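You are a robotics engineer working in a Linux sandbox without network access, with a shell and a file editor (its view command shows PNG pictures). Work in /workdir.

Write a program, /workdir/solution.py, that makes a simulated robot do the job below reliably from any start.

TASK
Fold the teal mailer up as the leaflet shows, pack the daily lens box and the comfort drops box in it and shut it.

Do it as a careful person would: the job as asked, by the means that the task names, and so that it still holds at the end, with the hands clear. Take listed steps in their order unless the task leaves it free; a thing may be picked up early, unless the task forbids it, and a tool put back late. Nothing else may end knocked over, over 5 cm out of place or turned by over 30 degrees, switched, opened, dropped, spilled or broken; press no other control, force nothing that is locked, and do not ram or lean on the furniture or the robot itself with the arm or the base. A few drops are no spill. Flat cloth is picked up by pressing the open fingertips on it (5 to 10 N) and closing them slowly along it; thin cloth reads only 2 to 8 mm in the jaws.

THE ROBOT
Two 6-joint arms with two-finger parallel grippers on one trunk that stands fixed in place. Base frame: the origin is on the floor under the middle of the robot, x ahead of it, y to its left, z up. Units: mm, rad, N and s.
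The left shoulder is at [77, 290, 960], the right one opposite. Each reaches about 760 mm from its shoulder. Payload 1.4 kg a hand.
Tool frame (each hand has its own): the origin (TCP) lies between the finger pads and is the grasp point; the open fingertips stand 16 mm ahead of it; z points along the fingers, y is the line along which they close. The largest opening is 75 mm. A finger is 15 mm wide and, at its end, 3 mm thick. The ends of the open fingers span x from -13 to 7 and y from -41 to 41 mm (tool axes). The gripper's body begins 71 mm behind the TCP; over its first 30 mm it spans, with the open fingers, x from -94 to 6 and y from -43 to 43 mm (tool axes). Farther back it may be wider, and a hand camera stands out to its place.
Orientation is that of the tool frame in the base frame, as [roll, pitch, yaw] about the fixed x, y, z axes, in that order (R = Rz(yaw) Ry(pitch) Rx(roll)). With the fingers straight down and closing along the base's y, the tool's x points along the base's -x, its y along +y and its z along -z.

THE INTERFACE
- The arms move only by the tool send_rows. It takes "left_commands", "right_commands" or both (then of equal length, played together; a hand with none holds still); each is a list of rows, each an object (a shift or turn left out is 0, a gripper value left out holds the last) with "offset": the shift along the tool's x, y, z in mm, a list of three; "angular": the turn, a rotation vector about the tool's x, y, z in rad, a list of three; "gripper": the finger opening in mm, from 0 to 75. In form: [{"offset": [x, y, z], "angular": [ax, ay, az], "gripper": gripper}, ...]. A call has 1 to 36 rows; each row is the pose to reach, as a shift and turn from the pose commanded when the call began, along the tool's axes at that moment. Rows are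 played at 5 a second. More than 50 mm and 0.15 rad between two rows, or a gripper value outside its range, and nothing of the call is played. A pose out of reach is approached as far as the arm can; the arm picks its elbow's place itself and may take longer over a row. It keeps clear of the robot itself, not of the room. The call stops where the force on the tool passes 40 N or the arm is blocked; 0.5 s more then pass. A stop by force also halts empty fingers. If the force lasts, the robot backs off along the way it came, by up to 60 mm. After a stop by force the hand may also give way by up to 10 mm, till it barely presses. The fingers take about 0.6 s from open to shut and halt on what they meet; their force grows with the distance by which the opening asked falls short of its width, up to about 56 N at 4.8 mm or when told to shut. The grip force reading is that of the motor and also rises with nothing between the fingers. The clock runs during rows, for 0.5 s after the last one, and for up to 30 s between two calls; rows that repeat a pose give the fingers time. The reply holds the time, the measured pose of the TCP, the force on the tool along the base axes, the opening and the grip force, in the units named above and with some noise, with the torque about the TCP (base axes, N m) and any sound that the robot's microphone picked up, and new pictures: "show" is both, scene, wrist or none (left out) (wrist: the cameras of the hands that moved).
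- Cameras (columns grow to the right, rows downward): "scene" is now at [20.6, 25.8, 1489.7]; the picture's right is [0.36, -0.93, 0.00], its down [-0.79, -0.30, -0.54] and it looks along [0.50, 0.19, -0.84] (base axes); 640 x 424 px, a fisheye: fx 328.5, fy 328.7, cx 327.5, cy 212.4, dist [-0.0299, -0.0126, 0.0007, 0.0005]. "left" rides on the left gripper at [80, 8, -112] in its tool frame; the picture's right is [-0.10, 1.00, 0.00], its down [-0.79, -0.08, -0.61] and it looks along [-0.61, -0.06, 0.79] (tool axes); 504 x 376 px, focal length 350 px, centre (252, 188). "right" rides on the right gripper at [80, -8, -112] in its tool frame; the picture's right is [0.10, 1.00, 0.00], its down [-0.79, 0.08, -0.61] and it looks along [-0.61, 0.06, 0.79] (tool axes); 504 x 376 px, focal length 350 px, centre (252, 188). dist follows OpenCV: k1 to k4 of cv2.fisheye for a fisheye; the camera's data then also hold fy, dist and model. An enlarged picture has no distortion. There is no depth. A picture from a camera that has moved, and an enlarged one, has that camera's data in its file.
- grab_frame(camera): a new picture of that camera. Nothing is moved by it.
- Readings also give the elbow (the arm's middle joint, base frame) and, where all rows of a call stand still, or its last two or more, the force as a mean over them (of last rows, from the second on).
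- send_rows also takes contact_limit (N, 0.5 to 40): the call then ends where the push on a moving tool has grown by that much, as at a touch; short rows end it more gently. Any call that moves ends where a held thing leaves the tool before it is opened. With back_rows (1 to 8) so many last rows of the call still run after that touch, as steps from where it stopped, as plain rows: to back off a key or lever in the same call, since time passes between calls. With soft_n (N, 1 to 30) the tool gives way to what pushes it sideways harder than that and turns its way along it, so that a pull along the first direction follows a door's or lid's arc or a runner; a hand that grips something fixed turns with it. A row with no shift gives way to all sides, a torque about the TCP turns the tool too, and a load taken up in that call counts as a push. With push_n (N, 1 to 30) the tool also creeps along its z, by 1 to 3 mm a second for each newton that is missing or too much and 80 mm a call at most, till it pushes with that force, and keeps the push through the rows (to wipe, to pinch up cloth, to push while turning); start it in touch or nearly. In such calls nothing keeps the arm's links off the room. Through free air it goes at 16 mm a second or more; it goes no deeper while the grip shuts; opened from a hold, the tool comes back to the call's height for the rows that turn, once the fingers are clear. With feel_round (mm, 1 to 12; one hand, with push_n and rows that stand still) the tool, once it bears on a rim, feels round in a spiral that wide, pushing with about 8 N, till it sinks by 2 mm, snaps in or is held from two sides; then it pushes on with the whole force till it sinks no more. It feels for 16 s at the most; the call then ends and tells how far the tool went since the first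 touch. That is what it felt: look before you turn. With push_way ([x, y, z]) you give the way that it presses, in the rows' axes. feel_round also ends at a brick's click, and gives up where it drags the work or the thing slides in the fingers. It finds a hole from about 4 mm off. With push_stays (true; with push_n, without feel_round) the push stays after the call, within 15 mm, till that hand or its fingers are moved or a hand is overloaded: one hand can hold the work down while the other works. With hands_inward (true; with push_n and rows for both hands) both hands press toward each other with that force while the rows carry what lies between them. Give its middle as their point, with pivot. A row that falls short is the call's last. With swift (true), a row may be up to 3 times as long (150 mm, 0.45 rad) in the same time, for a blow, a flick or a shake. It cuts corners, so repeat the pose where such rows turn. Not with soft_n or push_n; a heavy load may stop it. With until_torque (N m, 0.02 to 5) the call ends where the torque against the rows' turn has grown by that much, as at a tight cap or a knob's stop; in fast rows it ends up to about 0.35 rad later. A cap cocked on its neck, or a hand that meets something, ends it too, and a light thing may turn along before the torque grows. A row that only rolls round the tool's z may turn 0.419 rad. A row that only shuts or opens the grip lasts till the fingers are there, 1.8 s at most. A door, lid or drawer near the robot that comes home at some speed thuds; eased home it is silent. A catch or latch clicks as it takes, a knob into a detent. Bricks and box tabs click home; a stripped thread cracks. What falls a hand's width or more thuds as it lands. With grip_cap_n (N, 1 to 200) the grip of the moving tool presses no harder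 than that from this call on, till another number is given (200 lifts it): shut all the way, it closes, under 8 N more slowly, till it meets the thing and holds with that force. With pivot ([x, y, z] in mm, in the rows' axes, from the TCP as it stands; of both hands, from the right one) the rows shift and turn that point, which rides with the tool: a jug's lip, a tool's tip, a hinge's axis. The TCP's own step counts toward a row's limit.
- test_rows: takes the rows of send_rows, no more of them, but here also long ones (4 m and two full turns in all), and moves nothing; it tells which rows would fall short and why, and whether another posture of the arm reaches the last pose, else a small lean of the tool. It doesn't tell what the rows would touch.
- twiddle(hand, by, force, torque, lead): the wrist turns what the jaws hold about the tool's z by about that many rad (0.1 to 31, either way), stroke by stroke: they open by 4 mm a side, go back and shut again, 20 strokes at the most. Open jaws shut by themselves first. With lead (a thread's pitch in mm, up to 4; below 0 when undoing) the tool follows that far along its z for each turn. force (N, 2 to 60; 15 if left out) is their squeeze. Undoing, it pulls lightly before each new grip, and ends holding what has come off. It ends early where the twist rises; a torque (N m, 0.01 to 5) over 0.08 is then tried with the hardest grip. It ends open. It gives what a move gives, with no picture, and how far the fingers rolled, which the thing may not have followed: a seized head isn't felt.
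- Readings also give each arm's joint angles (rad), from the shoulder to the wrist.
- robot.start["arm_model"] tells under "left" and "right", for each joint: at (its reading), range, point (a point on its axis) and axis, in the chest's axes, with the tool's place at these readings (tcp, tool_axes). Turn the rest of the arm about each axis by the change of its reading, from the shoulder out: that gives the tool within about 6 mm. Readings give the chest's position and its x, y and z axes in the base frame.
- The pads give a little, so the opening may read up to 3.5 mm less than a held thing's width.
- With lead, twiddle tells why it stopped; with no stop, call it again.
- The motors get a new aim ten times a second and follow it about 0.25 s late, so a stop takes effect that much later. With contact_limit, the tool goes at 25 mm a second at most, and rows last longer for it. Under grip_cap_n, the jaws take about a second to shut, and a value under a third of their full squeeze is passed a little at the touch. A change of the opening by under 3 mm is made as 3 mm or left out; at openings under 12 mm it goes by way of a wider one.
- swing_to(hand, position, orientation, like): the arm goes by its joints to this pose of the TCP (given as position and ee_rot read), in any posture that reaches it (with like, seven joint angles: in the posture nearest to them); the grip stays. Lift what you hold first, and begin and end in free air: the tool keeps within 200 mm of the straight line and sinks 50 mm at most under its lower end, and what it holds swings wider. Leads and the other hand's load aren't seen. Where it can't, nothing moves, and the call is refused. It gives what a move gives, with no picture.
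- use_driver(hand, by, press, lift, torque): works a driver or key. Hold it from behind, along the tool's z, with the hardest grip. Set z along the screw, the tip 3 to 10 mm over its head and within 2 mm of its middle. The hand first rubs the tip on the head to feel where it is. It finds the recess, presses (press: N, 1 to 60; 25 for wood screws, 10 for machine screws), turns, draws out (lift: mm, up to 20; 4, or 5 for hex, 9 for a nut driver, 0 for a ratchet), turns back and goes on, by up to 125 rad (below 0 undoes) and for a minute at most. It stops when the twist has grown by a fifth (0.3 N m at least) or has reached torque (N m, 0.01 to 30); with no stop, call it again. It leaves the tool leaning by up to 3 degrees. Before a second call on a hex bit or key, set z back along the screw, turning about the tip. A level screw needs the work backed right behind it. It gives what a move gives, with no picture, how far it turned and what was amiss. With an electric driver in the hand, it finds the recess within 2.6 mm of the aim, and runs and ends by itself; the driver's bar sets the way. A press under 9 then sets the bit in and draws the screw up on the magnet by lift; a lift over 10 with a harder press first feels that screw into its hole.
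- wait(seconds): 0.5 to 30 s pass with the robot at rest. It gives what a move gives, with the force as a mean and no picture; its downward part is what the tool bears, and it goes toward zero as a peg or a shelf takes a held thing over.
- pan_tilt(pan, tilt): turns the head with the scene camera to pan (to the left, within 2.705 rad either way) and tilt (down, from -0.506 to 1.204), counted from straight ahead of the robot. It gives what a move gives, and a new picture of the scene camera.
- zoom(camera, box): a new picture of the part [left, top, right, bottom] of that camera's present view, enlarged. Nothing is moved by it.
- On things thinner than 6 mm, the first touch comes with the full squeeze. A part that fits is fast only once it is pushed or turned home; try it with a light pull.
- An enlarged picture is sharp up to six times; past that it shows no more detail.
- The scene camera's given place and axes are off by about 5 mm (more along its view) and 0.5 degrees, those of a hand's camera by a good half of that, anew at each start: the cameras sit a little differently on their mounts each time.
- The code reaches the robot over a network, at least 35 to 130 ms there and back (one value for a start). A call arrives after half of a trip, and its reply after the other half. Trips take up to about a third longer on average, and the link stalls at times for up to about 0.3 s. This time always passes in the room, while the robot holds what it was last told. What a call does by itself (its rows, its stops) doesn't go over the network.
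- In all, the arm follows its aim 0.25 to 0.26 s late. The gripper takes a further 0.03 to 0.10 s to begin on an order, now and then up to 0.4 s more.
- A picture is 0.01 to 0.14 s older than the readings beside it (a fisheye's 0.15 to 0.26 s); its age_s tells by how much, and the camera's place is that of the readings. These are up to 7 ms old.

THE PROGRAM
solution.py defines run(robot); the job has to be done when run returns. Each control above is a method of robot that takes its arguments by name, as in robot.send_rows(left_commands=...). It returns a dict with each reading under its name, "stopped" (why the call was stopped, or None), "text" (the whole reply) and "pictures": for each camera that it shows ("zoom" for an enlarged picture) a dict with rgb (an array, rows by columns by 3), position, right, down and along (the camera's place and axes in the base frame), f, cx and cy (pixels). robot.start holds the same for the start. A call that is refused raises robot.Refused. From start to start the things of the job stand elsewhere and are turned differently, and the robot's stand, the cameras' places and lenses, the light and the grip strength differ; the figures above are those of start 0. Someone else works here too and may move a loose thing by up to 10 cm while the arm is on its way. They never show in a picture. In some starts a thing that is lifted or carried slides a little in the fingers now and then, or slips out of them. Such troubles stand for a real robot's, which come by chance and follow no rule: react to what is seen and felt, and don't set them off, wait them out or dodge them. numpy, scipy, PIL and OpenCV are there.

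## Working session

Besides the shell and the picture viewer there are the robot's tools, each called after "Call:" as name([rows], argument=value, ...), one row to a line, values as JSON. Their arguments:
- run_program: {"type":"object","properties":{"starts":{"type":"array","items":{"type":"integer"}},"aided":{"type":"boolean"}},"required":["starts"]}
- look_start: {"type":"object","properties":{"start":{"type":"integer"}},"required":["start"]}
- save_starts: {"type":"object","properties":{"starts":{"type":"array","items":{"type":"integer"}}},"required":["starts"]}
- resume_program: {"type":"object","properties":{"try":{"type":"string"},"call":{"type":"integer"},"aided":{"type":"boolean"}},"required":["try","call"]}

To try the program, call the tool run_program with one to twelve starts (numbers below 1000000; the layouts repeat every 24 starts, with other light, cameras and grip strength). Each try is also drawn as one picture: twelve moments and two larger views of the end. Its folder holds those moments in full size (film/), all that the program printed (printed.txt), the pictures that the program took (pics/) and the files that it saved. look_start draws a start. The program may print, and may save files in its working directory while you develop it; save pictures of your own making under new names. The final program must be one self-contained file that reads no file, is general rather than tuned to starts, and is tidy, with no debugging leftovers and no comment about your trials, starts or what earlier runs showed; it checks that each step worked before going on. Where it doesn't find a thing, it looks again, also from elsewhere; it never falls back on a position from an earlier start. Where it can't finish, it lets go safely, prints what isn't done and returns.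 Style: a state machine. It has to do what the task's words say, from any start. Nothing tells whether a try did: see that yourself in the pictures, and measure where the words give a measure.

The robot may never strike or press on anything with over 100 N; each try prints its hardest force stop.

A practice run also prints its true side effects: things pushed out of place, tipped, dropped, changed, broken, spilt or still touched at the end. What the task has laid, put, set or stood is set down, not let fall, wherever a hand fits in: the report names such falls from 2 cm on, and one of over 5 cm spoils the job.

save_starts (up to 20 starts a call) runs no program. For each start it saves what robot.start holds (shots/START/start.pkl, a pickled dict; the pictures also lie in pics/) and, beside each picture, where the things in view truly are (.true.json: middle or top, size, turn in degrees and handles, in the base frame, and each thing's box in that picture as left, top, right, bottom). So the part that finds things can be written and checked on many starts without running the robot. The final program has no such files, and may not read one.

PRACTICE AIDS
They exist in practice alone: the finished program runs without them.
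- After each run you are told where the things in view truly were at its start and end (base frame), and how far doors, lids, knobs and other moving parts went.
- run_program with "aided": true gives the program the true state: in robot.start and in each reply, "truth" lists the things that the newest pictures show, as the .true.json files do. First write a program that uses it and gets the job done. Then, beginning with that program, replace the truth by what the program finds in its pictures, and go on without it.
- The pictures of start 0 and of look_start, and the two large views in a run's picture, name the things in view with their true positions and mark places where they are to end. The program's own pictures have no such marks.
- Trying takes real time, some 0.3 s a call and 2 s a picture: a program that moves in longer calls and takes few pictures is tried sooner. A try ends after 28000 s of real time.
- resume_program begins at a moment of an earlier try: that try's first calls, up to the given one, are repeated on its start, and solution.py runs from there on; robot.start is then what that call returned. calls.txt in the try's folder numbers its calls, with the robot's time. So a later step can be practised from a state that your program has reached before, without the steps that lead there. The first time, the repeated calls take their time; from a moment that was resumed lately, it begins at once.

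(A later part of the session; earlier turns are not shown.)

```bash
cd /workdir && cat src/40_vision.py src/45_things.py src/50_eyes.py
```

```text
# ---------------------------------------------------------------- seeing

MAP_CORNER = np.array([-120, -222])


def panel_map():
    """For each square millimetre of the flat blank, the index of its panel, or -1."""
    labels = np.full((444, 400), -1, np.int16)
    for index, panel in enumerate(PANELS.values()):
        cv2.fillPoly(labels, [np.round((panel.outline - MAP_CORNER) * 16).astype(np.int32)], index, shift=4)
    return labels


PANEL_MAP = panel_map()


def panel_at(points):
    columns, rows = np.clip(np.round(points[..., :2] - MAP_CORNER), 0, (399, 443)).astype(int).T
    return PANEL_MAP[rows, columns].T


def rim_pieces(length=6.0):
    """The panels' rims in short pieces: panel, middle, half its run, the way out, and whether it is a cut edge."""
    pieces = []
    for index, panel in enumerate(PANELS.values()):
        sense = np.sign(cv2.contourArea(panel.outline.astype(np.float32), oriented=True))
        for a, b in zip(panel.outline, np.roll(panel.outline, -1, axis=0)):
            count = max(1, round(np.linalg.norm(b - a) / length))
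            run = np.array([*(b - a) / count, 0])
            out = sense * unit(cross(run, Z))
            for middle in np.array([*a, CARD / 2]) + run * (np.arange(count)[:, None] + 0.5):
                pieces.append((index, middle, run / 2, out, panel_at(middle + 1.2 * out) in (-1, index)))
    return [np.array(column) for column in zip(*pieces)]


RIM_PANEL, RIM_MIDDLE, RIM_RUN, RIM_OUT, RIM_CUT = rim_pieces()


def sample(image, pixels):
    pixels = pixels.astype(np.float32).reshape(len(pixels), -1, 2)
    return cv2.remap(image, pixels, None, cv2.INTER_LINEAR, borderMode=cv2.BORDER_REPLICATE)


def fill(image, polygons, value):
    for polygon in np.round(np.clip(polygons, -4000, 4000) * 16).astype(np.int32):
        cv2.fillPoly(image, [polygon], value, shift=4)


class Picture:
    """A picture without distortion, with its colours taken relative to the grey table."""

    def __init__(self, data, pose):
        self.pose, self.f, self.centre = pose, data['f'], np.array([data['cx'], data['cy']])
        rgb = cv2.GaussianBlur(data['rgb'].astype(np.float32), (0, 0), 0.7)
        self.clear = np.ones(rgb.shape[:2], np.float32)
        grid = np.mgrid[0:rgb.shape[1]:8, 0:rgb.shape[0]:8].reshape(2, -1).T
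        colours, ahead = rgb[grid[:, 1], grid[:, 0]], self.on_level(grid, TABLE)[:, 0]
        grey = (colours.min(1) > 0.6 * colours.max(1)) & (colours.min(1) > 45) & (ahead > 310) & (ahead < 750)
        self.rgb = rgb / (np.median(colours[grey], axis=0) if grey.sum() > 50 else np.float32(rgb.mean()))
        red, green, blue = cv2.split(self.rgb)
        self.tint = np.minimum(green, 1.1 * blue) - red
        self.teal = np.clip((self.tint - 0.3 * green) / (green + 0.06) / 0.3, -1, 1)       # 0 where it is too dark to tell

    def project(self, points):
        local = self.pose.local(points)
        return self.centre + self.f * local[..., :2] / np.maximum(local[..., 2:], 1)

    def on_level(self, pixels, height):
        """Where the rays through some pixels come to a height."""
        rays = np.append((pixels - self.centre) / self.f, np.ones_like(pixels[..., :1]), axis=-1) @ self.pose.R.T
        return self.pose.p + rays * (height - self.pose.p[2]) / np.minimum(rays[..., 2:], -1e-3)

    def blank_out(self, centres, radii):
        """Marks what some balls may hide."""
        for pixel, depth, radius in zip(self.project(centres), self.pose.local(centres)[:, 2], radii):
            if depth > 2 * radius + 10:
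                cv2.circle(self.clear, pixel.astype(int).tolist(), int(self.f * (radius + 8) / depth), 0, -1)


class Sight:
    """How the mailer would look in a picture: teal but for its cut edges."""

    def __init__(self, mailer, picture):
        self.picture, self.frames = picture, list(mailer.frames().values())
        self.origins, self.axes = (np.array(column) for column in zip(*self.frames))
        self.middle, self.run, self.out, self.normal = (
            np.einsum('nij,nj->ni', self.axes[RIM_PANEL], vectors) for vectors in (RIM_MIDDLE, RIM_RUN, RIM_OUT, RIM_OUT * 0 + Z))
        self.middle += self.origins[RIM_PANEL]

    def in_view(self, points):
        """Which of the points on the rims no other panel hides."""
        eye = self.picture.pose.p
        eyes, rays = ((eye - self.origins)[:, None] @ self.axes), (points - eye) @ self.axes
        share = (CARD / 2 - eyes[..., 2]) / np.where(rays[..., 2] == 0, 1e-9, rays[..., 2])
        panels = np.arange(len(PANELS))[:, None]
        crossed = (panel_at(eyes + rays * share[..., None]) == panels) & (share > 0) & (share < 0.996)
        return ~(crossed & (panels != RIM_PANEL)).any(0)

    def facing(self, directions):
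        return ((self.picture.pose.p - self.middle) * directions).sum(1) > 0

    def image(self):
        image = np.zeros(self.picture.teal.shape, np.float32)
        for frame, panel in zip(self.frames, PANELS.values()):
            faces = [np.insert(panel.outline, 2, level, axis=1) for level in (0, CARD)]
            fill(image, self.picture.project(frame.map(np.array(faces))), 1)
        shown = RIM_CUT & self.facing(self.out) & self.in_view(self.middle)
        sides = [self.middle + along * self.run + up * self.normal for along, up in ((1, 1), (1, -1), (-1, -1), (-1, 1))]
        fill(image, self.picture.project(np.stack(sides, axis=1)[shown]), 0)
        return image

    def borders(self):
        """Where teal should end: panels, places on the flat blank, and the way out of the teal in the picture."""
        image, picture, found = self.image(), self.picture, []
        for face in (1, -1):
            points = self.middle + face * CARD / 2 * self.normal
            pixels = picture.project(points)
            run = picture.project(points + self.run) - pixels
            length = np.linalg.norm(run, axis=1, keepdims=True) + 1e-9
            across = run[:, ::-1] * [1, -1] / length
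            step = sample(image, pixels - 1.8 * across) - sample(image, pixels + 1.8 * across)
            inside = ((pixels > 3) & (pixels < np.array(image.shape[::-1]) - 4)).all(1)
            keep = ((np.abs(step) > 0.6) & (length > 0.7) & (sample(picture.clear, pixels) > 0.99))[:, 0] & inside
            keep &= (self.facing(face * self.normal) | self.facing(self.out)) & self.in_view(points)
            found.append((RIM_PANEL[keep], RIM_MIDDLE[keep] + face * CARD / 2 * Z, (across * np.sign(step))[keep]))
        return [np.concatenate(column) for column in zip(*found)]


def nearest_fall(image, pixels, ways, reach):
    """How far along each way the image falls most steeply, and by how much."""
    offsets = np.arange(-reach - 1, reach + 1.1, 0.5)
    profiles = sample(image, pixels[:, None] + offsets[:, None] * ways[:, None])
    falls, offsets, rows = profiles[:, :-4] - profiles[:, 4:], offsets[2:-2], np.arange(len(pixels))
    best = np.clip(np.argmax(falls * (1 - 0.4 * np.abs(offsets) / reach), axis=1), 1, len(offsets) - 2)
    before, top, after = (falls[rows, best + k] for k in (-1, 0, 1))
    return offsets[best] + 0.5 * np.clip(0.5 * (before - after) / np.minimum(before - 2 * top + after, -1e-3), -1, 1), top


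def locate(mailer, picture, reach, turns):
    """The mailer slid by up to some pixels, and turned by one of some angles, to where it covers most teal."""
    def small(image):
        return cv2.resize(image, None, fx=0.25, fy=0.25, interpolation=cv2.INTER_AREA)

    evidence, choices = np.pad(small(picture.teal * picture.clear), reach // 4), []
    for angle in turns:
        turned = mailer.nudged(np.array([0, 0, 0, 0, 0, angle]))
        _, score, _, place = cv2.minMaxLoc(cv2.matchTemplate(evidence, small(Sight(turned, picture).image()), cv2.TM_CCORR))
        choices.append((score, angle, 4 * (np.array(place) - reach // 4)))
    _, angle, shift = max(choices, key=lambda choice: choice[0])
    middle = np.mean([block[0].p for block in mailer.blocks()], axis=0)
    return mailer.nudged(np.array([*picture.on_level(picture.project(middle) + shift, middle[2]) - middle, 0, 0, angle]))


def scan_creases(mailer, picture, spans):
    """Tries each crease of {name: (least, most)} over its span, in turn, and keeps the angle that fits best."""
    evidence = cv2.GaussianBlur(picture.teal * picture.clear, (0, 0), 1.5) * (800 / picture.f) ** 2
    for name, span in spans.items():
        choices = [mailer.folded({name: angle}) for angle in steps(*span, 3.5)]
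        mailer = max(choices, key=lambda choice, was=mailer.angles[name]: (
            np.vdot(Sight(choice, picture).image(), evidence) - 1.5 * abs(choice.angles[name] - was)))
    return mailer


def refine(mailer, picture, creases, leeway, reaches, sharp=False):
    """Draws the mailer's borders on to the picture's. Returns it, and the share of its borders that were found."""
    change, leeway = np.zeros(6 + len(creases)), np.array([*leeway, *[6.0] * len(creases)])
    for reach in reaches:
        panels, places, ways = Sight(mailer.nudged(change, creases), picture).borders()
        if len(panels) < 20:
            return mailer, 0.0

        def pixels(change):
            origins, axes = (np.array(column)[panels] for column in zip(*mailer.nudged(change, creases).frames().values()))
            return picture.project(origins + np.einsum('nij,nj->ni', axes, places))

        here = pixels(change)
        gaps, falls = nearest_fall(3 * picture.tint if sharp else picture.teal, here, ways, reach)
        slopes = np.column_stack([((pixels(change + 0.1 * e) - here) * ways).sum(1) / 0.1 for e in np.eye(len(change))])
        step, scale = np.zeros(len(change)), max(reach / 4, 0.7)
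        for _ in range(5):
            weights = (falls > 0.25) / (scale ** 2 + (gaps - slopes @ step) ** 2) / 4
            step = np.linalg.solve(slopes.T * weights @ slopes + np.diag(leeway ** -2.0), slopes.T * weights @ gaps - change / leeway ** 2)
        change = change + step
    return mailer.nudged(change, creases), np.mean((falls > 0.25) & (np.abs(gaps - slopes @ step) < 2))


def fit(mailer, picture, spans, leeway):
    """The mailer as a picture shows it, near its given pose and with creases within their spans, and the share found."""
    mailer = locate(mailer, picture, 24, (-3, 0, 3))
    mailer = refine(mailer, picture, [], leeway, (12, 8))[0]
    return refine(scan_creases(mailer, picture, spans), picture, list(spans), leeway, (10, 6, 4, 3, 3))


def fit_lid(mailer, picture):
    """The mailer with its lid and bent tuck as a picture from the side shows them, and the share of its borders found."""
    evidence = picture.teal * picture.clear
    choices = [mailer.folded({'lid': lid, 'tuck': tuck}) for lid, tuck in combinations(steps(-14, 92, 5.5), steps(40, 115, 12.5))]
    best = max(choices, key=lambda choice: np.vdot(Sight(choice, picture).image(), evidence))
    return refine(best, picture, ['lid', 'tuck'], (6, 6, 5, 1, 1, 2), (12, 8, 6, 4, 3, 3))


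Product = namedtuple('Product', 'name size colour')
LENS = Product('daily lens box', (108, 52, 20), lambda red, green, blue: np.minimum(blue, 2 * red) - green)
DROPS = Product('comfort drops box', (90, 45, 19), lambda red, green, blue: green - np.maximum(red, blue))
PRODUCTS = (LENS, DROPS)


def print_probes(size):
    """Points on a product's coloured print, each with its share of the area as a vector square to the face."""
    length, width, height = size
    points, areas = [], []
    for low, high, normal in (((-0.5, 0.14, 1), (0.5, 0.5, 1), Z), ((-0.5, -0.5, 1), (0.5, -0.46, 1), Z),
                              ((-0.5, -0.5, 0.64), (0.5, -0.5, 1), -Y), ((-0.5, 0.5, 0), (0.5, 0.5, 1), Y),
                              ((-0.5, -0.5, 0), (-0.5, 0.5, 1), -X), ((0.5, -0.5, 0), (0.5, 0.5, 1), X)):
        span = np.subtract(high, low) * size
        counts = np.maximum(np.round(span / 2), 1).astype(int)
        points.append(np.multiply(low, size) + (np.indices(counts).reshape(3, -1).T + 0.5) * span / counts)
        areas.append(np.tile(normal * span[span > 0].prod() / counts.prod(), (counts.prod(), 1)))
    return np.vstack(points), np.vstack(areas)


def find_product(product, picture, level=TABLE, expected=None):
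    """The pose of a product that lies flat at some height, with its x along its length. None if it does not show."""
    vivid = product.colour(*cv2.split(picture.rgb)) / (picture.rgb.max(2) + 0.3)
    evidence = cv2.morphologyEx(np.clip((vivid - 0.08) / 0.08, -1, 1), cv2.MORPH_CLOSE, np.ones((3, 3))) * picture.clear
    points, areas = print_probes(product.size)

    def shown(x):
        pose = flat(*x, level)
        return picture.project(pose.map(points)), np.maximum(areas @ unit(pose.local(picture.pose.p)), 0)

    def cover(x):
        pixels, weights = shown(x)
        return weights @ sample(evidence, pixels)[:, 0]

    def centred(spot, yaw):
        pixels, weights = shown([*spot[:2], yaw])
        return np.array([*(2 * spot - picture.on_level(weights @ pixels / weights.sum(), spot[2]))[:2], yaw])

    _, _, stats, middles = cv2.connectedComponentsWithStats(np.uint8(evidence > 0))
    blobs, marks = (picture.on_level(pixels, level + product.size[2]) for pixels in (
        middles[1:][np.argsort(-stats[1:, cv2.CC_STAT_AREA])[:3]], np.argwhere(evidence > 0)[:, ::-1]))
    spots = [*blobs, *(marks[near].mean(0) for blob in blobs if (near := np.linalg.norm(marks - blob, axis=1) < 85).any())]
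    guesses = sorted((centred(spot, yaw) for spot in spots for yaw in range(0, 360, 10)), key=cover)[-6:]
    guesses += [] if expected is None else [np.array([*expected.p[:2], yaw_of(expected)])]
    best = max((climb(cover, guess, (8, 4, 2, 1, 0.5)) for guess in guesses), key=cover, default=None)
    return flat(*best, level) if best is not None and cover(best) > 0.25 * shown(best)[1].sum() else None


def climb(score, x, strides):
    """The nearest peak of a function, found in ever smaller strides."""
    for stride in strides:
        for _ in range(12):
            best = max([x, *(x + stride * np.eye(len(x))), *(x - stride * np.eye(len(x)))], key=score)
            if best is x:
                break
            x = best
    return x


def find_edge(picture):
    """The table's front edge, where its dark side gives way to its top, with x pointing inward. None if it does not show."""
    across, along = np.arange(205, 360, 0.5), np.arange(-260, 261, 8.0)
    grid = np.stack(np.broadcast_arrays(across[:, None], along, 0), axis=-1)
    light, choices = np.log(picture.rgb.mean(2) + 0.02), []
    for yaw in steps(-8, 8, 0.25):
        profiles = sample(light, picture.project(on_table(0, 0, yaw).map(grid)))
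        rises = np.percentile(profiles[6:] - profiles[:-6], 35, axis=1)
        choices.append((rises.max(), across[np.argmax(rises) + 3], yaw))
    rise, distance, yaw = max(choices)
    return on_table(distance * cosd(yaw), distance * sind(yaw), yaw) if rise > 0.1 else None


def find_clutter(picture):
    """Blocks over everything round the work that is of a warm colour and so is neither table, mailer nor product."""
    cells = np.array(list(combinations(range(330, 700, 30), range(-660, 661, 30), [TABLE])))
    red, _, blue = sample(cv2.blur(picture.rgb, (9, 9)), picture.project(cells))[:, 0].T
    return [(ORIGIN.shifted(cell + Z * 32), [25, 25, 32]) for cell in cells[red - blue > 0.25 * red + 0.03]]
HEAD_TILT = 1.15
VIEW_RAY = np.array([-0.42, -0.04, 0.91])       # what the left hand's camera sees above the fingers, in tool axes
VIEWS_AN_ARM = 10

# One look at the flat blank from a hand: the joints' readings, and the camera's pose in the blank's frame.
Bearing = namedtuple('Bearing', 'hand joints blank camera')


class Eyes:
    """Takes pictures and places them in the frame in which the hands work."""

    def __init__(self, rig):
        self.rig, self.robot = rig, rig.robot
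        self.fix = ORIGIN       # takes the scene camera from its given pose to its true one
        self.scene = rig.take(self.robot.pan_tilt(pan=0.0, tilt=HEAD_TILT))['pictures']['scene']

    def picture(self, data, pose, masked=True):
        picture = Picture(data, pose)
        for hand in self.rig.hands.values() if masked else ():
            picture.blank_out(*hand.balls(hand.pose(), max(hand.width, 0)))
        return picture

    def from_head(self, points, margin):
        """An enlarged picture of some points and of so many mm round them."""
        scene, local = self.scene, self.fix.then(given_pose(self.scene)).local(np.reshape(points, (-1, 3)))
        sideways = np.linalg.norm(local[:, :2], axis=1, keepdims=True) + 1e-9
        pixels = [scene['cx'], scene['cy']] + scene['f'] * local[:, :2] / sideways * np.arctan2(sideways, local[:, 2:])
        middle = (pixels.min(0) + pixels.max(0)) / 2
        half = max(np.ptp(pixels, axis=0).max() / 2 + margin * scene['f'] / 750, 54)
        box = np.clip([middle - half, middle + half], 0, scene['rgb'].shape[1::-1])
        data = self.robot.zoom(camera='scene', box=box.ravel().tolist())['pictures']['zoom']
        return self.picture(data, self.fix.then(given_pose(data)))

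    def overview(self):
        return self.from_head([(240, -480, TABLE), (240, 480, TABLE), (720, 0, TABLE)], 10)

    def from_hand(self, hand, masked=False):
        data = self.robot.grab_frame(camera=hand.name)['pictures'][hand.name]
        return self.picture(data, hand.pose().then(hand.mount), masked)

    def level(self, seen):
        """Corrects the scene camera so that a pose seen on the table comes to lie on it."""
        self.fix = levelled(seen).then(seen.inverted()).then(self.fix)

    def bearing(self, hand, blank):
        """Finds the flat blank in the picture of a hand that stands still. None if it does not show well."""
        picture, leeway = self.from_hand(hand, masked=True), (25, 25, 20, 4, 4, 4)
        seen = locate(Mailer(blank), picture, 72, (-6, -3, 0, 3, 6))
        seen = refine(seen, picture, [], leeway, (24, 16, 10, 6), sharp=True)[0]
        seen, share = refine(seen, picture, [], leeway, (4, 3, 3), sharp=True)
        if share > 0.8 and len(Sight(seen, picture).borders()[0]) > 90:
            return Bearing(hand, hand.joints(hand.reading), blank, seen.pose.inverted().then(picture.pose))
        return None

    def calibrate(self, bearings):
        """Finds the joints' offsets, the cameras' mounts and the scene camera's shift that explain the bearings."""
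        if min(sum(bearing.hand is hand for bearing in bearings) for hand in self.rig.hands.values()) < 6:
            raise Trouble('the hands\' cameras saw too little of the blank')
        first, centre = {hand: 12 * i for i, hand in enumerate(self.rig.hands.values())}, bearings[0].blank
        spread = np.array([*([0.03] * 6 + [3] * 3 + [0.006] * 3) * 2, 8, 8, 0.6])

        def unpack(x, hand):
            x = x[first[hand]:]
            return x[:6], Pose(x[6:9], rotation(x[9:12])).then(hand.mount)

        def shift(x):
            return centre.then(flat(*x[24:])).then(centre.inverted())

        def misfits(x):
            rows = []
            for hand, q, blank, camera in bearings:
                offsets, mount = unpack(x, hand)
                borne, seen = forward(hand.side, q + offsets + sag(q)), shift(x).then(blank).then(camera).then(mount.inverted())
                rows.append([*borne.at(TIP) - seen.at(TIP), *200 * rotation_vector(borne.R @ seen.R.T)])
            return np.array(rows)

        x = spread * least_squares(lambda z: np.append(misfits(z * spread), 0.7 * z), np.zeros(27), loss='soft_l1').x
        if np.median(np.linalg.norm(misfits(x)[:, :3], axis=1)) > 3:
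            raise Trouble('the views of the blank do not agree')
        for hand in first:
            hand.offsets, hand.mount = unpack(x, hand)
        self.fix = shift(x).then(self.fix)


def viewing(point, axes, distance):
    """The pose of the left hand with these axes whose camera sees a point from so far."""
    return placing(point, axes, np.array([80, 8, -112]) + distance * VIEW_RAY)


def calibration_views(hand, blank):
    """Poses from which a hand sees the flat blank well, with its joints set as differently as can be."""
    side, views = hand.side, []
    for toward, tilt, camera, distance in combinations((-90, -45, 0, 90, 180), (0, 20, 35, 50), range(60, 241, 30), (280, 380)):
        pose = viewing(np.zeros(3), leaning(toward, tilt, camera), distance)
        steep, pose = (pose.R @ VIEW_RAY)[2] < -0.55, pose.mirrored(side).shifted(blank.at(50, 0, 0))
        if steep and hand.margin(pose) > 0.15:
            centres, radii = hand.balls(pose, 0)
            low, high = (centres - radii[:, None]).min(0), (centres + radii[:, None]).max(0)
            if low[2] > TABLE + 90 and low[0] > 130 and high[0] < blank.p[0] + 230 and max(-low[1] * side, -high[1] * side) < 330 \
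                    and room_round((centres, radii), TRUNK) > 60:
                views.append(hand.joints(pose))
    views, chosen = np.array(views), [0]
    while len(chosen) < min(VIEWS_AN_ARM, len(views)):
        chosen.append(np.argmax(np.linalg.norm(views[:, None] - views[chosen], axis=2).min(1)))
    return [forward(side, q) for q in sorted(views[chosen], key=lambda q: q[5])]
```

```bash
cd /workdir && cat dev/aid.py; cat dev/lg2.sh; cat dev/lg.py
```

```text
# ======== dev harness
import pickle, traceback, json
np.set_printoptions(precision=1, suppress=True, linewidth=200)
CAL0={-1:([-8.1,-13.0,6.0,-23.8,-14.4,30.2],[-3.5,2.2,2.3,-6.9,-3.1,0.4]),1:([14.7,-6.8,2.9,-30.1,40.4,42.7],[0.7,0.1,-0.7,-3.7,-3.6,-1.8])}
def tname(n):
    n=n[12:]
    for w,s in (('left ',1),('right ',-1)):
        if n.startswith(w): return ({'outer wall':'outer','inner wall':'inner','wall top':'top','lid wing':'wing'}.get(n[len(w):],n[len(w):]),s)
    return {'front wall':'front','back wall':'back','tuck flap':'tuck'}.get(n,n)
def short(k): return k if isinstance(k,str) else 'LR'[k[1]<0]+''.join(w[0] for w in k[0].split())
def things(t): return (t.get('things',[]) if isinstance(t,dict) else t) or []
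def pix(c,P):
    d=np.asarray(P,float)-c['position']; x,y,z=d@c['right'],d@c['down'],d@c['along']
    if c.get('model')=='fisheye':
        r=np.hypot(x,y)+1e-9; t=np.arctan2(r,z); k=c['dist']; td=t*(1+k[0]*t**2+k[1]*t**4+k[2]*t**6+k[3]*t**8)
        return np.array([c['cx']+c['f']*td*x/r,c['cy']+c['fy']*td*y/r])
    return np.array([c['cx']+c['f']*x/z,c['cy']+c['f']*y/z])
def tpose(truth):
    t=[t for t in truth if t['name']=='teal mailer']
    if not t: return None,None
    t=t[0]; return Pose(np.array([*t['centre'][:2],740.]),turn(Z,(t['yaw']+180)%180-90)),t
PRODS=[]; DIGITS=0; QUIET=[]
def tline(truth):
    p,t=tpose(truth); s='' if t is None else 'M(%d,%d,%d) y%d t%d '%(*t['centre'],(t['yaw']+180)%180-90,t['tilt'])
    return s+' '.join(sorted('%s=%.*f'%(short(tname(t['name'])),DIGITS,t['now']) for t in truth if 'now' in t and abs(t['now'])>1.5 and not any(w in t['name'] for w in QUIET)))+''.join(' %s(%d,%d,%d) y%d t%d'%(t['name'][:5],*t['centre'],t['yaw'],t['tilt']) for t in truth if t['name'][:5] in PRODS)
LOG=[]; OUT=[]
def say(*a):
    OUT.append(' '.join(map(str,a)))
_print=print
def print(*a):
    say(*a)
    if a[0] in('Trouble:','Not done:') or str(a[0]).startswith('Done'): _print(str(OUT[-1])[:160])
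class Wrap:
    def __init__(s,r,n=0): s.r=r; s.start=r.start; s.Refused=r.Refused; s.n=n; s.last=None
    def __getattr__(s,k):
        f=getattr(s.r,k)
        def g(**kw):
            s.n+=1; r=f(**kw)
            if k in('zoom','grab_frame'): s.last=(list(r['pictures'].values())[0],things(r.get('truth')))
            return r
        return g
def plain(x):
    if isinstance(x,Product): return ('#prod',x.name)
    if isinstance(x,Pose): return ('#pose',x.p,x.R)
    if isinstance(x,Way): return ('#way',plain(x.pose),x.grip,x.push)
    if isinstance(x,Mailer): return ('#mailer',plain(x.pose),dict(x.angles))
    if isinstance(x,Hand): return ('#hand',x.side)
    if isinstance(x,dict): return {plain(k):plain(v) for k,v in x.items()}
    if isinstance(x,(list,tuple)): return type(x)(map(plain,x))
    return x.copy() if isinstance(x,np.ndarray) else x
def rich(x,hands=None):
    if isinstance(x,tuple) and x and isinstance(x[0],str) and x[0][:1]=='#':
        k=x[0]
        return {p.name:p for p in PRODUCTS}[x[1]] if k=='#prod' else Pose(*x[1:]) if k=='#pose' else Way(rich(x[1]),*x[2:]) if k=='#way' else hands[x[1]] if k=='#hand' else Mailer(rich(x[1]),x[2])
    if isinstance(x,dict): return {rich(k,hands):rich(v,hands) for k,v in x.items()}
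    if isinstance(x,(list,tuple)): return type(x)(rich(v,hands) for v in x)
    return x
def now(t): return {tname(x['name']):x['now'] for x in t if 'now' in x and x['name'].startswith('teal')}
def sm(m,free): return 'M(%.0f,%.0f) y%.1f '%(*m.pose.p[:2],yaw_of(m.pose))+' '.join('%s=%.0f'%(short(k),m.angles[k]) for k in free)
NOTES=True
class Dev(Job):
    def state(s):
        return plain(dict(job={k:v for k,v in vars(s).items() if k not in('rig','eyes','hands','robot')},hands={k:dict(vars(h)) for k,h in s.hands.items()},fix=s.eyes.fix,scene={k:(np.zeros(v.shape,bool) if k=='rgb' else v) for k,v in s.eyes.scene.items()} if not LOG else None,call=s.rig.robot.n,clock=s.rig.reply.get('clock')))
    def keep(s,tag,**k):
        pic,t=s.rig.robot.last or (None,[])
        if pic is not None and not isinstance(pic['rgb'],bytes): pic=dict(pic,rgb=cv2.imencode('.jpg',pic['rgb'][...,::-1],[cv2.IMWRITE_JPEG_QUALITY,96,cv2.IMWRITE_JPEG_SAMPLING_FACTOR,cv2.IMWRITE_JPEG_SAMPLING_FACTOR_444])[1].tobytes())
        LOG.append(dict(tag=tag,pic=pic,truth=t,state=s.state(),**plain(k))); return t
    def hl(s):
        return ' '.join('%s e%s F%s w%.1f'%(h.name[0],np.round(h.pose().at(TIP)-h.aim.pose.at(TIP)).astype(int),np.round(h.force).astype(int),h.width)+('' if not h.aim.push.any() else ' P%s'%np.round(h.aim.push).astype(int)) for h in s.hands.values() if np.linalg.norm(h.aim.pose.p-PARKED.mirrored(h.side).p)>20)
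    def note(s,tag,cam=None):
        if not NOTES: return
        if tag in('down','pinched'): return say('  .',tag,s.hl())
        if tag=='grip':
            h=s.carried[0]; P=h.pose().then(GRASP.inverted()); pic=s.eyes.from_hand(h); r=_fp(cam,pic,P.p[2]); t=[t for t in s.keep('grip',cam=pic.pose,level=P.p[2]) if t['name']==cam.name]
            return say('  [%d] grip'%(len(LOG)-1),'none' if r is None else '%s y%.0f'%(np.round(P.local(r.p)[:2],1),yaw_of(P.inverted().then(r))),'true %s t%d'%(np.round(P.local(np.array(t[0]['centre']))).astype(int),t[0]['tilt']) if t else '',s.hl())
        if cam: s.rig.robot.grab_frame(camera=cam)
        else: s.eyes.from_head(s.mailer.pose.at(20,0,50),200)
        t=s.keep(tag); say('  [%d] %s:'%(len(LOG)-1,tag),tline(t),'|',s.hl())
    def sightings(s,leeway):
        for i,(m,q) in enumerate(Job.sightings(s,leeway)):
            t=s.keep('look',seen=m,share=q,leeway=leeway); T,tt=tpose(t); a=now(t)
            say('  [%d] look%s q%.2f'%(len(LOG)-1,i or '',q),'M(%.0f,%.0f) y%.0f'%(*m.pose.p[:2],yaw_of(m.pose)),'' if T is None else 'err(%.0f,%.0f) %.1f t%d'%(*(m.pose.p-T.p)[:2],yaw_of(m.pose)-yaw_of(T),tt['tilt']),
                ' '.join('%s=%.0f%s'%(short(k),m.angles[k],'/%.0f'%a[k] if k in a else '') for k in m.angles if k in s.free or abs(a.get(k,m.angles[k])-m.angles[k])>4),s.hl())
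            yield m,q
_cal=Eyes.calibrate
def cal(s,bearings):
    D.keep('cal',bearings=[tuple(b) for b in bearings]); _cal(s,bearings); say('  cal',len(bearings),[np.round(h.offsets*1000).astype(int).tolist() for h in s.rig.hands.values()])
Eyes.calibrate=cal
_fp=find_product
def find_product(product,picture,level=TABLE,expected=None):
    r=_fp(product,picture,level,expected)
    if 'D' in globals():
        t=[t for t in D.keep('find',seen=r,cam=picture.pose,level=level) if t['name']==product.name]
        was=D.lying.get(product)
        if r is None or was is None or r.gap(was)[0]>2.5: say('  [%d] find'%(len(LOG)-1),product.name[:5],'none' if r is None else '(%.0f,%.0f) y%.0f'%(*r.p[:2],yaw_of(r)),'true (%d,%d,%d) y%d t%d'%(*t[0]['centre'],t[0]['yaw'],t[0]['tilt']) if t else '')
    return r
_fl=fit_lid
def fit_lid(m,p):
    r,q=_fl(m,p)
    if 'D' in globals():
        a=now(D.keep('lid',seen=r,cam=p.pose)); say('  [%d] side q%.2f lid=%.0f/%.0f tuck=%.0f/%.0f'%(len(LOG)-1,q,r.angles['lid'],a.get('lid',999),r.angles['tuck'],a.get('tuck',999)),np.round(r.pose.p-m.pose.p))
    return r,q
_take=Rig.take
def take(s,reply):
    t=[l[:150] for l in reply.get('text','').split('\n') if l.startswith('heard')]
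    if t: say('  SOUND',t)
    if reply.get('stopped'): say('  STOP',reply['stopped'][:70])
    return _take(s,reply)
Rig.take=take
class DevMachine(Machine):
    stop=None
    def choose(s):
        s.job.keep('choose',passed=sorted(s.passed)); say('@%d [%d] t=%s'%(s.job.rig.robot.n,len(LOG)-1,s.job.rig.reply.get('clock'))); flush(False)
        r=Machine.choose(s)
        if s.step and s.stop and any(w in s.step.name for w in s.stop): return None
        return r
    def recover(s):
        say('  at',s.job.hl())
        if s.job.mailer: s.job.note('trouble')
        return Machine.recover(s)
    def work(s):
        try: return Machine.work(s)
        except Trouble as e: say('  from',[(f.name,f.lineno) for f in traceback.extract_tb(e.__traceback__)][2:6]); raise
def flush(all=True):
    open('log.txt','w').write('\n'.join(OUT)+'\n')
    if all: pickle.dump(LOG,open('log.pkl','wb'))
def restore(robot,*runs):
    if not isinstance(runs[-1],int):
        found=[(abs(e['state']['clock']-robot.start['clock'])+sum(np.abs(np.array(e['state']['hands'][k]['reading'][1])-robot.start[n+'_position']).max() for k,n in ((1,'left'),(-1,'right'))),r,i) for r in runs for i,e in enumerate(pickle.load(open('/workdir/runs/%s/log.pkl'%r,'rb'))) if e['tag']=='choose']
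        runs=min(found)[1:]; say('resumed',min(found))
    run,i=runs
    L=pickle.load(open('/workdir/runs/%s/log.pkl'%run,'rb')); st=L[i]['state']; w=Wrap(robot,st['call'])
    d=Dev.__new__(Dev); d.rig=r=Rig.__new__(Rig); d.eyes=e=Eyes.__new__(Eyes); r.robot=e.robot=w; e.rig=r; r.clicks=0; r.reply=robot.start
    r.left,r.right=Hand('left',1),Hand('right',-1); d.hands=r.hands={1:r.left,-1:r.right}
    for k,h in r.hands.items(): vars(h).update(rich(st['hands'][k]))
    d.swings=0; PASSED[:]=L[i].get('passed',[]); vars(d).update(rich(st['job'],r.hands)); e.fix=rich(st['fix']); e.scene=L[0]['state']['scene']
    return d
import glob
PASSED=[]; RESUME=None; STOP=None
def work(d): m=DevMachine(d); m.stop=STOP; m.passed=set(PASSED); m.run()
def run(robot):
    global D
    D=d=restore(robot,*RESUME) if RESUME else Dev(Wrap(robot))
    try: work(d)
    except Exception as e:
        _print('ERR',[(f.name,f.lineno) for f in traceback.extract_tb(e.__traceback__)][1:],repr(e)[:500])
    finally: say('end t=%s'%d.rig.reply.get('clock')); flush()
#!/bin/bash
python3 /workdir/dev/lg.py "$@" | sed -E 's/ (Lbe|Lfe|Rbe|Rfe)=(89|90|91)\b//g; s/ [LR]o=90 [LR]t=(79|8[0-5])\b//g; s/ [LR]i=(9[5-9]|100)\b//g' | cut -c1-215
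import sys,re
# lg.py run [from] [to] : compact log; plain looks are left out
L=open(f'/workdir/runs/{sys.argv[1]}/log.txt').read().splitlines(); a=sys.argv[2] if len(sys.argv)>2 else ''; b=sys.argv[3] if len(sys.argv)>3 else None
on=False; last=None; at=''
for l in L:
    if l[:1]=='@': at=l; continue
    if a in l: on=True
    if on and b and b in l: print(at,l); break
    l=re.sub(' +',' ',l).replace('[ ','[').strip()
    if l[:5]=='Step:': l=at+' '+l[6:].upper()
    if 'look' in l[:14]:
        l=re.sub(r' [lr] e\[.*','',l); m=re.search(r'q([\d.]+) M\((\S+),(\S+)\) y(\S+)(?: err\((\S+),(\S+)\) (\S+) t(\d+))?',l); v=[float(x or 0) for x in m.groups()]
        bad=[w for w in l[m.end():].split() if '/' in w and abs(eval(w.split('=')[1].replace('/','-(')+')'))>5]
        same=last and v[0]>0.72 and max(abs(v[i]-last[i]) for i in (1,2,4,5))<2.5 and abs(v[6])<1.2 and v[7]<2 and bad_last==[w.split('=')[0] for w in bad]
        if same: continue
        last=v; bad_last=[w.split('=')[0] for w in bad]; l=l[:m.end()]+' '+' '.join(bad)
    if on: print(l[:230])
```

```bash
cd /workdir && sed -n 1,340p src/60_job.py
```

```text
# ---------------------------------------------------------------- the job

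FRONT_RIM = 117.0   # from the middle of the base to the rim of the flat front wall
BENCH_X = 385.0     # how far ahead of the robot the mailer is best worked on
BENCH_SHIFT = 50.0  # and how far to either side it may be
OVERHANG = 29.0     # how far the blank stands out over the table's edge when it is tipped
LID_REACH = 80.0    # how far from its crease the lid is pushed

BENCH_TOLERANCES = (16, 20, 6)     # mm along and across, and degrees
EAR_FOLDED = 68.0   # from this angle on, the rising side wall takes an ear along
LATCHED = {'outer': 89.6, 'top': 81.0, 'inner': 98.3, 'front ear': 90.0, 'back ear': 90.0}
SPRUNG = {'outer': 50.0, 'top': 42.0, 'inner': 68.0}     # a rolled wall that is let go without its tabs in their slots

# How far a fit may shift (mm) and turn (degrees) the mailer.
ON_TABLE, TIPPED = (10, 10, 0.5, 0.7, 0.7, 5), (10, 10, 5, 1, 4, 5)

# How the left hand leans (toward, tilt, camera) while it pushes an ear to 0, 40, 80, 115 and 150 degrees.
EAR_LEANS = {'back': ([-89, -88, -55, -42, -34], [57, 58, 62, 62, 60], [153, 161, 182, 184, 178]),
             'front': ([-76, -76, -88, -92, -94], [50, 50, 48, 48, 47], [72, 64, 72, 87, 95])}
# The same for a wing, from -30 degrees on.
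WING_LEANS = ([-91, -75, -62, -43, -22, -17], [68, 72, 71, 66, 62, 62], [162, 160, 160, 160, 160, 160])
# The angles of lid and tuck, and how far from its crease the tuck is pushed, on the lid's way down.
LID_WAY = [(10, 68, 25), (26, 66, 28), (34, 68, 37), (38, 92, 37), (42, 116, 37), (46, 118, 37), (58, 118, 36), (67, 108, 30)]
# The tool in a product's frame: off its middle, so that the gripper's body stays over it.
GRASP = placing(np.array([-17.0, 0, 5]), leaning(0, 0, 180))


def of_side(angles, side):
    return {(name, side): angle for name, angle in angles.items()}


def back_way(angle):
    """Along the back wall from its crease, and square to its inner face, in the mailer's frame."""
    return X * cosd(angle) + Z * sind(angle), Z * cosd(angle) - X * sind(angle)


def front_way(angle):
    """Along the front wall from its crease, and square to its inner face, in the mailer's frame."""
    return Z * sind(angle) - X * cosd(angle), Z * cosd(angle) + X * sind(angle)


def outer_face(name, angles, u, v):
    """Where a place on a panel's outer face is in the mailer's frame at these angles, and which way is inward there."""
    frame = Mailer(ORIGIN, angles).frames()[name]
    return frame.at(u, v, 0), frame.R[:, 2]


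def tipped_back(angle):
    """The mailer's frame, in itself, when the base is tipped up about its back crease."""
    return flat(54, 0, 0).then(Pose(np.zeros(3), turn(Y, angle))).then(flat(-54, 0, 0))


def astride_side(u, z, lean):
    """The left hand with the left ears or the whole left wall between its fingers, which point down and to the back."""
    return placing(np.array([u, 85, z]), pointing([sind(lean), 0, -cosd(lean)], Y), (7, 0, 16))


def across_lid(tilt, lean=42):
    """Tool axes for the left hand closing across the lid's hinge, tilted toward the back and leaning inward."""
    return pointing([sind(tilt) * cosd(lean), -sind(lean), -cosd(tilt) * cosd(lean)], np.array([cosd(tilt), 0, sind(tilt)]))


class Job:
    """The steps of the job, and what is known of the things on the table."""

    def __init__(self, robot):
        self.rig = Rig(robot)
        self.eyes = Eyes(self.rig)
        self.hands = self.rig.hands
        self.mailer = None
        self.edge = self.bench = None   # the table's edge in front of the work, and where the mailer is best worked on
        self.clutter = []
        self.free = []                  # the creases that have been folded and are not held by anything
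        self.former = {}                # the angles that the creases last worked on had before
        self.latched = []               # the sides whose walls are held by their tabs
        self.lying = {}                 # the poses of the products on the table
        self.packed = []
        self.carried = None             # the hand that holds a product, and the way back to where it was
        self.swings = 0                 # how often the lid has been swung down

    # ------------------------------------------------------------ looking

    def expect(self, angles):
        """Notes where some creases will come to rest if the work on them goes well."""
        self.former.update({name: self.mailer.angles[name] for name in angles if name not in self.former})
        self.free += [name for name in angles if name not in self.free]
        self.mailer = self.mailer.folded(angles)

    def lock(self, angles):
        """Notes that some creases are held at these angles."""
        self.mailer = self.mailer.folded(angles)
        self.free = [name for name in self.free if name not in angles]
        self.former = {name: angle for name, angle in self.former.items() if name not in angles}

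    def sightings(self, leeway):
        """Fits of the mailer, first where and as it should be, then as it was before, then anywhere on the table."""
        guesses = [self.mailer]
        if self.former:
            guesses += [self.mailer.folded({name: angle + share * (self.mailer.angles[name] - angle)
                                            for name, angle in self.former.items()}) for share in (0, 0.5)]
        spans = {}
        for name in sorted(self.free, key=list(PANELS).index):
            angles = [guess.angles[name] for guess in guesses]
            spans[name] = (min(angles) - 21, max(angles) + 21)
        picture = self.eyes.from_head(np.vstack([guess.corners() for guess in guesses]), 35)
        for guess in guesses:
            yield fit(guess, picture, spans, leeway)
        overview = self.eyes.overview()
        for guess in guesses:
            guess = locate(guess, overview, 160, steps(-60, 60, 5))
            yield fit(guess, self.eyes.from_head(guess.corners(), 35), spans, leeway)

    def sight(self, leeway=ON_TABLE):
        best, best_share = None, 0.0
        for seen, share in self.sightings(leeway):
            if share > best_share:
                best, best_share = seen, share
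            if share > 0.72:
                break
        if best_share < 0.55:
            raise Trouble('the mailer cannot be made out')
        return best

    def look(self, leeway=ON_TABLE):
        seen = self.sight(leeway)
        self.mailer, self.former = Mailer(levelled(seen.pose), seen.angles), {}

    def confirm(self):
        """Makes sure, just before a hand touches it, that the mailer is still where it was."""
        seen = self.sight()
        distance, angle = levelled(seen.pose).gap(self.mailer.pose)
        if distance > 6 or angle > 0.05:
            self.mailer = Mailer(levelled(seen.pose), self.mailer.angles)
            raise Trouble('the mailer has been moved')

    def look_at_lid(self):
        """Measures the angles of lid and tuck from the side, as they do not show well from above."""
        for hand in sorted(self.hands.values(), key=lambda hand: hand.side * self.mailer.pose.p[1]):
            with suppress(Trouble):
                self.look()
            self.travel(hand, self.placed(viewing(np.array([-15, 0, 85]), leaning(-90, 32, 90), 360), hand.side), 0)
            self.rig.go({hand: [hand.aim]}, hold=1)
            seen, share = fit_lid(self.mailer, self.eyes.from_hand(hand, masked=True))
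            self.park(hand)
            if share > 0.6:
                self.lock({name: seen.angles[name] for name in ('lid', 'tuck')})
                return
        raise Trouble('the lid cannot be made out')

    def find(self, product):
        """Looks for a product on the table: from the head where it last lay and all over, then from the hands."""
        def pictures():
            if product in self.lying:
                yield self.eyes.from_head(self.lying[product].p, 130)
            yield self.eyes.overview()
            for side in self.hands:
                yield self.eyes.from_head([(250, 100 * side, TABLE), (600, 600 * side, TABLE)], 20)
            for hand in self.hands.values():
                yield self.eyes.from_hand(hand)
            for hand, y in combinations(self.hands.values(), (400, 120)):
                self.travel(hand, placing(np.array([350, y, TABLE + 190]), leaning(0, 15, 180)).mirrored(hand.side))
                yield self.eyes.from_hand(hand)

        for picture in pictures():
            pose = find_product(product, picture)
            if pose is not None:
                self.lying[product] = pose
                return pose
        raise Trouble(f'the {product.name} is not to be seen')

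    def take_stock(self):
        """With the hands out of the way, finds the mailer and the products that are yet to be packed."""
        self.park()
        if self.swings:
            self.look_at_lid()
        self.look()
        for product in PRODUCTS[len(self.packed):]:
            if product is PRODUCTS[len(self.packed)] and len(self.latched) == 2 and self.lies_inside(product):
                self.packed.append(product)
                self.lying.pop(product, None)
                return
            self.find(product)

    def survey(self):
        """Finds the blank, calibrates hands and cameras on it, and finds the table's edge and what lies about."""
        rig, eyes = self.rig, self.eyes
        self.mailer, self.clutter = None, [(on_table(550, 0, 0), [300, 700, 60])]
        for hand in self.hands.values():
            rig.anchor(hand)
        self.park()
        self.mailer = locate(Mailer(on_table(450, 0, 0)), eyes.overview(), 200, steps(-90, 90, 5))
        seen = self.sight((20, 20, 8, 0.7, 0.7, 10))
        eyes.level(seen.pose)
        self.mailer, bearings = Mailer(levelled(seen.pose)), []
        behind_blank = (on_table(self.mailer.corners()[:, 0].max() + 60, 0, 0), [50, 700, 300])
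        self.clutter.append(behind_blank)
        for hand in self.hands.values():
            for pose in calibration_views(hand, self.mailer.pose):
                self.travel(hand, pose, 0)
                rig.go({hand: [hand.aim]}, hold=1)
                bearings.append(eyes.bearing(hand, self.mailer.pose))
            self.park(hand)
            self.confirm()
        eyes.calibrate([bearing for bearing in bearings if bearing])
        for hand in self.hands.values():
            hand.forget()
            rig.anchor(hand)
        self.look()
        self.clutter = [*find_clutter(eyes.overview()), behind_blank]
        edge = find_edge(eyes.from_head([(220, -260, TABLE), (340, 260, TABLE)], 20))
        if edge is None:
            raise Trouble('the table\'s edge is not to be seen')
        self.edge = edge.shifted(edge.R[:, 1] * (np.clip(self.mailer.pose.p[1], -BENCH_SHIFT, BENCH_SHIFT) - edge.p[1]))
        self.bench = on_table(max(BENCH_X, self.edge.p[0] + 85), self.edge.p[1], 0)

    # ------------------------------------------------------------ moves that many steps share

    def placed(self, pose, side=1):
        """A pose given in the mailer's frame for its left half, taken to that side in the room."""
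        return self.mailer.pose.then(pose.mirrored(side))

    def on_side(self, way, side):
        return Way(self.placed(way.pose, side), way.grip, self.way(way.push * [1, side, 1]))

    def way(self, *direction):
        return self.mailer.pose.R @ np.ravel(direction)

    def roomier_side(self, poses):
        """The side whose hand is freer, of its joints' limits and of the clutter, in the poses that a function gives for it."""
        def freedom(hand, pose):
            eased = hand.relieved(pose)
            if hand.margin(eased) < JOINT_ROOM / 2:
                return -100
            return min(room_round(hand.balls(eased, 75), self.clutter), 35) + 30 * min(hand.margin(eased), 0.3) - 60 * pose.gap(eased)[1]
        return max(self.hands, key=lambda side: min(freedom(self.hands[side], pose) for pose in poses(side)))

    def travel(self, hand, pose, grip=None):
        products = [(pose.shifted(Z * product.size[2] / 2), np.divide(product.size, 2)) for product, pose in self.lying.items()]
        self.rig.travel(hand, pose, self.clutter + products + (self.mailer.blocks() if self.mailer else []), grip)

    def park(self, *hands):
        for hand in hands or self.hands.values():
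            if hand.aim.pose.gap(PARKED.mirrored(hand.side))[0] > 10:
                self.travel(hand, PARKED.mirrored(hand.side))
                self.rig.anchor(hand)

    def hover(self, hand, pose, grip, height=22):
        """Brings a hand straight over a pose."""
        self.travel(hand, pose.shifted(Z * height), grip)

    def press(self, poses, newtons):
        """Sets hovering hands {hand: pose} down and presses."""
        self.rig.go({hand: [Way(pose.shifted(Z * 5))] for hand, pose in poses.items()}, pace=12)
        self.rig.settle(*poses, tolerance=1.5)
        self.rig.go({hand: [Way(pose), Way(pose, push=-Z * newtons / 2), Way(pose, push=-Z * newtons)]
                     for hand, pose in poses.items()}, pace=4, hold=1)

    def lift(self, *hands, by=Z * 22):
        self.rig.go({hand: [Way(hand.aim.pose), Way(hand.aim.pose.shifted(by))] for hand in hands}, pace=15)

    def hold_down(self, hand, pose, grip, newtons):
        self.hover(hand, pose, grip)
        self.confirm()
        self.press({hand: pose}, newtons)

    def pinch(self, hand):
        self.rig.settle(hand)
        self.rig.set_grip(hand, 0)
        self.note('pinched')
        self.check_pinch(hand)

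    def check_pinch(self, hand):
        if hand.width < 0.8:
            raise Trouble('there is no card between the fingers')

    def back_off(self):
        """Puts down what is carried, lets go, and draws both hands straight back from wherever they are."""
        rig = self.rig
        for hand in self.hands.values():
            hand.aim = Way(hand.pose())
        if self.carried:
            (hand, way_back), self.carried = self.carried, None
            rig.follow({hand: [Way(pose.shifted(Z * 45 * (pose.p[2] > TABLE + 60))) for pose in way_back]}, pace=15)
        for hand in sorted(self.hands.values(), key=Hand.gripping):
            pose = hand.pose()
            if pose.gap(PARKED.mirrored(hand.side))[0] < 30:
                continue
            rig.follow({hand: [Way(pose)]})
            if hand.gripping():
                rig.set_grip(hand, min(hand.width + 16, 75))
            for by in (20 * Z - 70 * pose.R[:, 2], 45 * Z - 35 * pose.R[:, 2], 70 * Z):
                if all(rig.can_reach(hand, pose.shifted(by * share)) for share in (0.35, 0.7, 1)):
                    with suppress(Trouble):
                        rig.follow({hand: [Way(pose.shifted(by))]}, pace=12)
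                        break

    # ------------------------------------------------------------ placing the blank

    def near(self, goal, along, across, skew):
        """Whether the mailer is within so many mm and degrees of a pose."""
        off = goal.inverted().then(self.mailer.pose)
        return (np.abs([*off.p[:2], yaw_of(off)]) < (along, across, skew)).all()

    def drag(self, goal, *tolerances):
        """Slides the blank to a pose with a fingertip on each side wall, as upright as the arms' reach allows."""
        if self.near(goal, *tolerances):
            return
        aim, beyond = self.mailer.pose, np.zeros(3)
        choices = [touching(np.array([u, 120, CARD]), leaning(0, tilt, 180), -Z) for u, tilt in ((0, 0), (-10, 15), (-25, 25), (-35, 40))]
        spots = {hand: max((choice.mirrored(side) for choice in choices),
                           key=lambda spot: min(0.3, *(hand.margin(pose.then(spot)) for pose in (aim, goal))))
                 for side, hand in self.hands.items()}
        pulls = {hand: capped(goal.at(spot.at(TIP)) - aim.at(spot.at(TIP)), 2.6) - Z * 8 for hand, spot in spots.items()}
        for hand, spot in spots.items():
            self.hover(hand, aim.then(spot), 0)
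        self.confirm()
        self.press({hand: aim.then(spot) for hand, spot in spots.items()}, 8)
        for _ in range(7):
            last, aim = aim, goal.then(flat(*beyond))
            self.mailer = Mailer(goal, self.mailer.angles)
            self.rig.go({hand: [Way(last.toward(aim, share).then(spot), push=pulls[hand]) for share in (0.25, 0.5, 0.75, 1)]
                         for hand, spot in spots.items()}, pace=8, hold=1)
            self.look()
            if self.near(goal, *np.multiply(tolerances, 0.6)):
                break
            short = self.mailer.pose.inverted().then(goal)
            beyond = np.clip(beyond + [*short.p[:2], yaw_of(short)], (-35, -35, -12), (35, 35, 12))
        self.lift(*spots)
        self.look()
        if not self.near(goal, *tolerances):
            raise Trouble('the blank would not slide into place')

    def bring_to_bench(self):
        """Slides the mailer to where both hands reach all round it, by its front wall if that is up."""
        if self.mailer.angles['front'] < 60:
            self.drag(self.bench, *BENCH_TOLERANCES)
            return
        hand = self.hands[1 if self.mailer.pose.p[1] > 0 else -1]
        self.pinch_front(hand)
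        self.mailer = Mailer(self.bench, self.mailer.angles)
```

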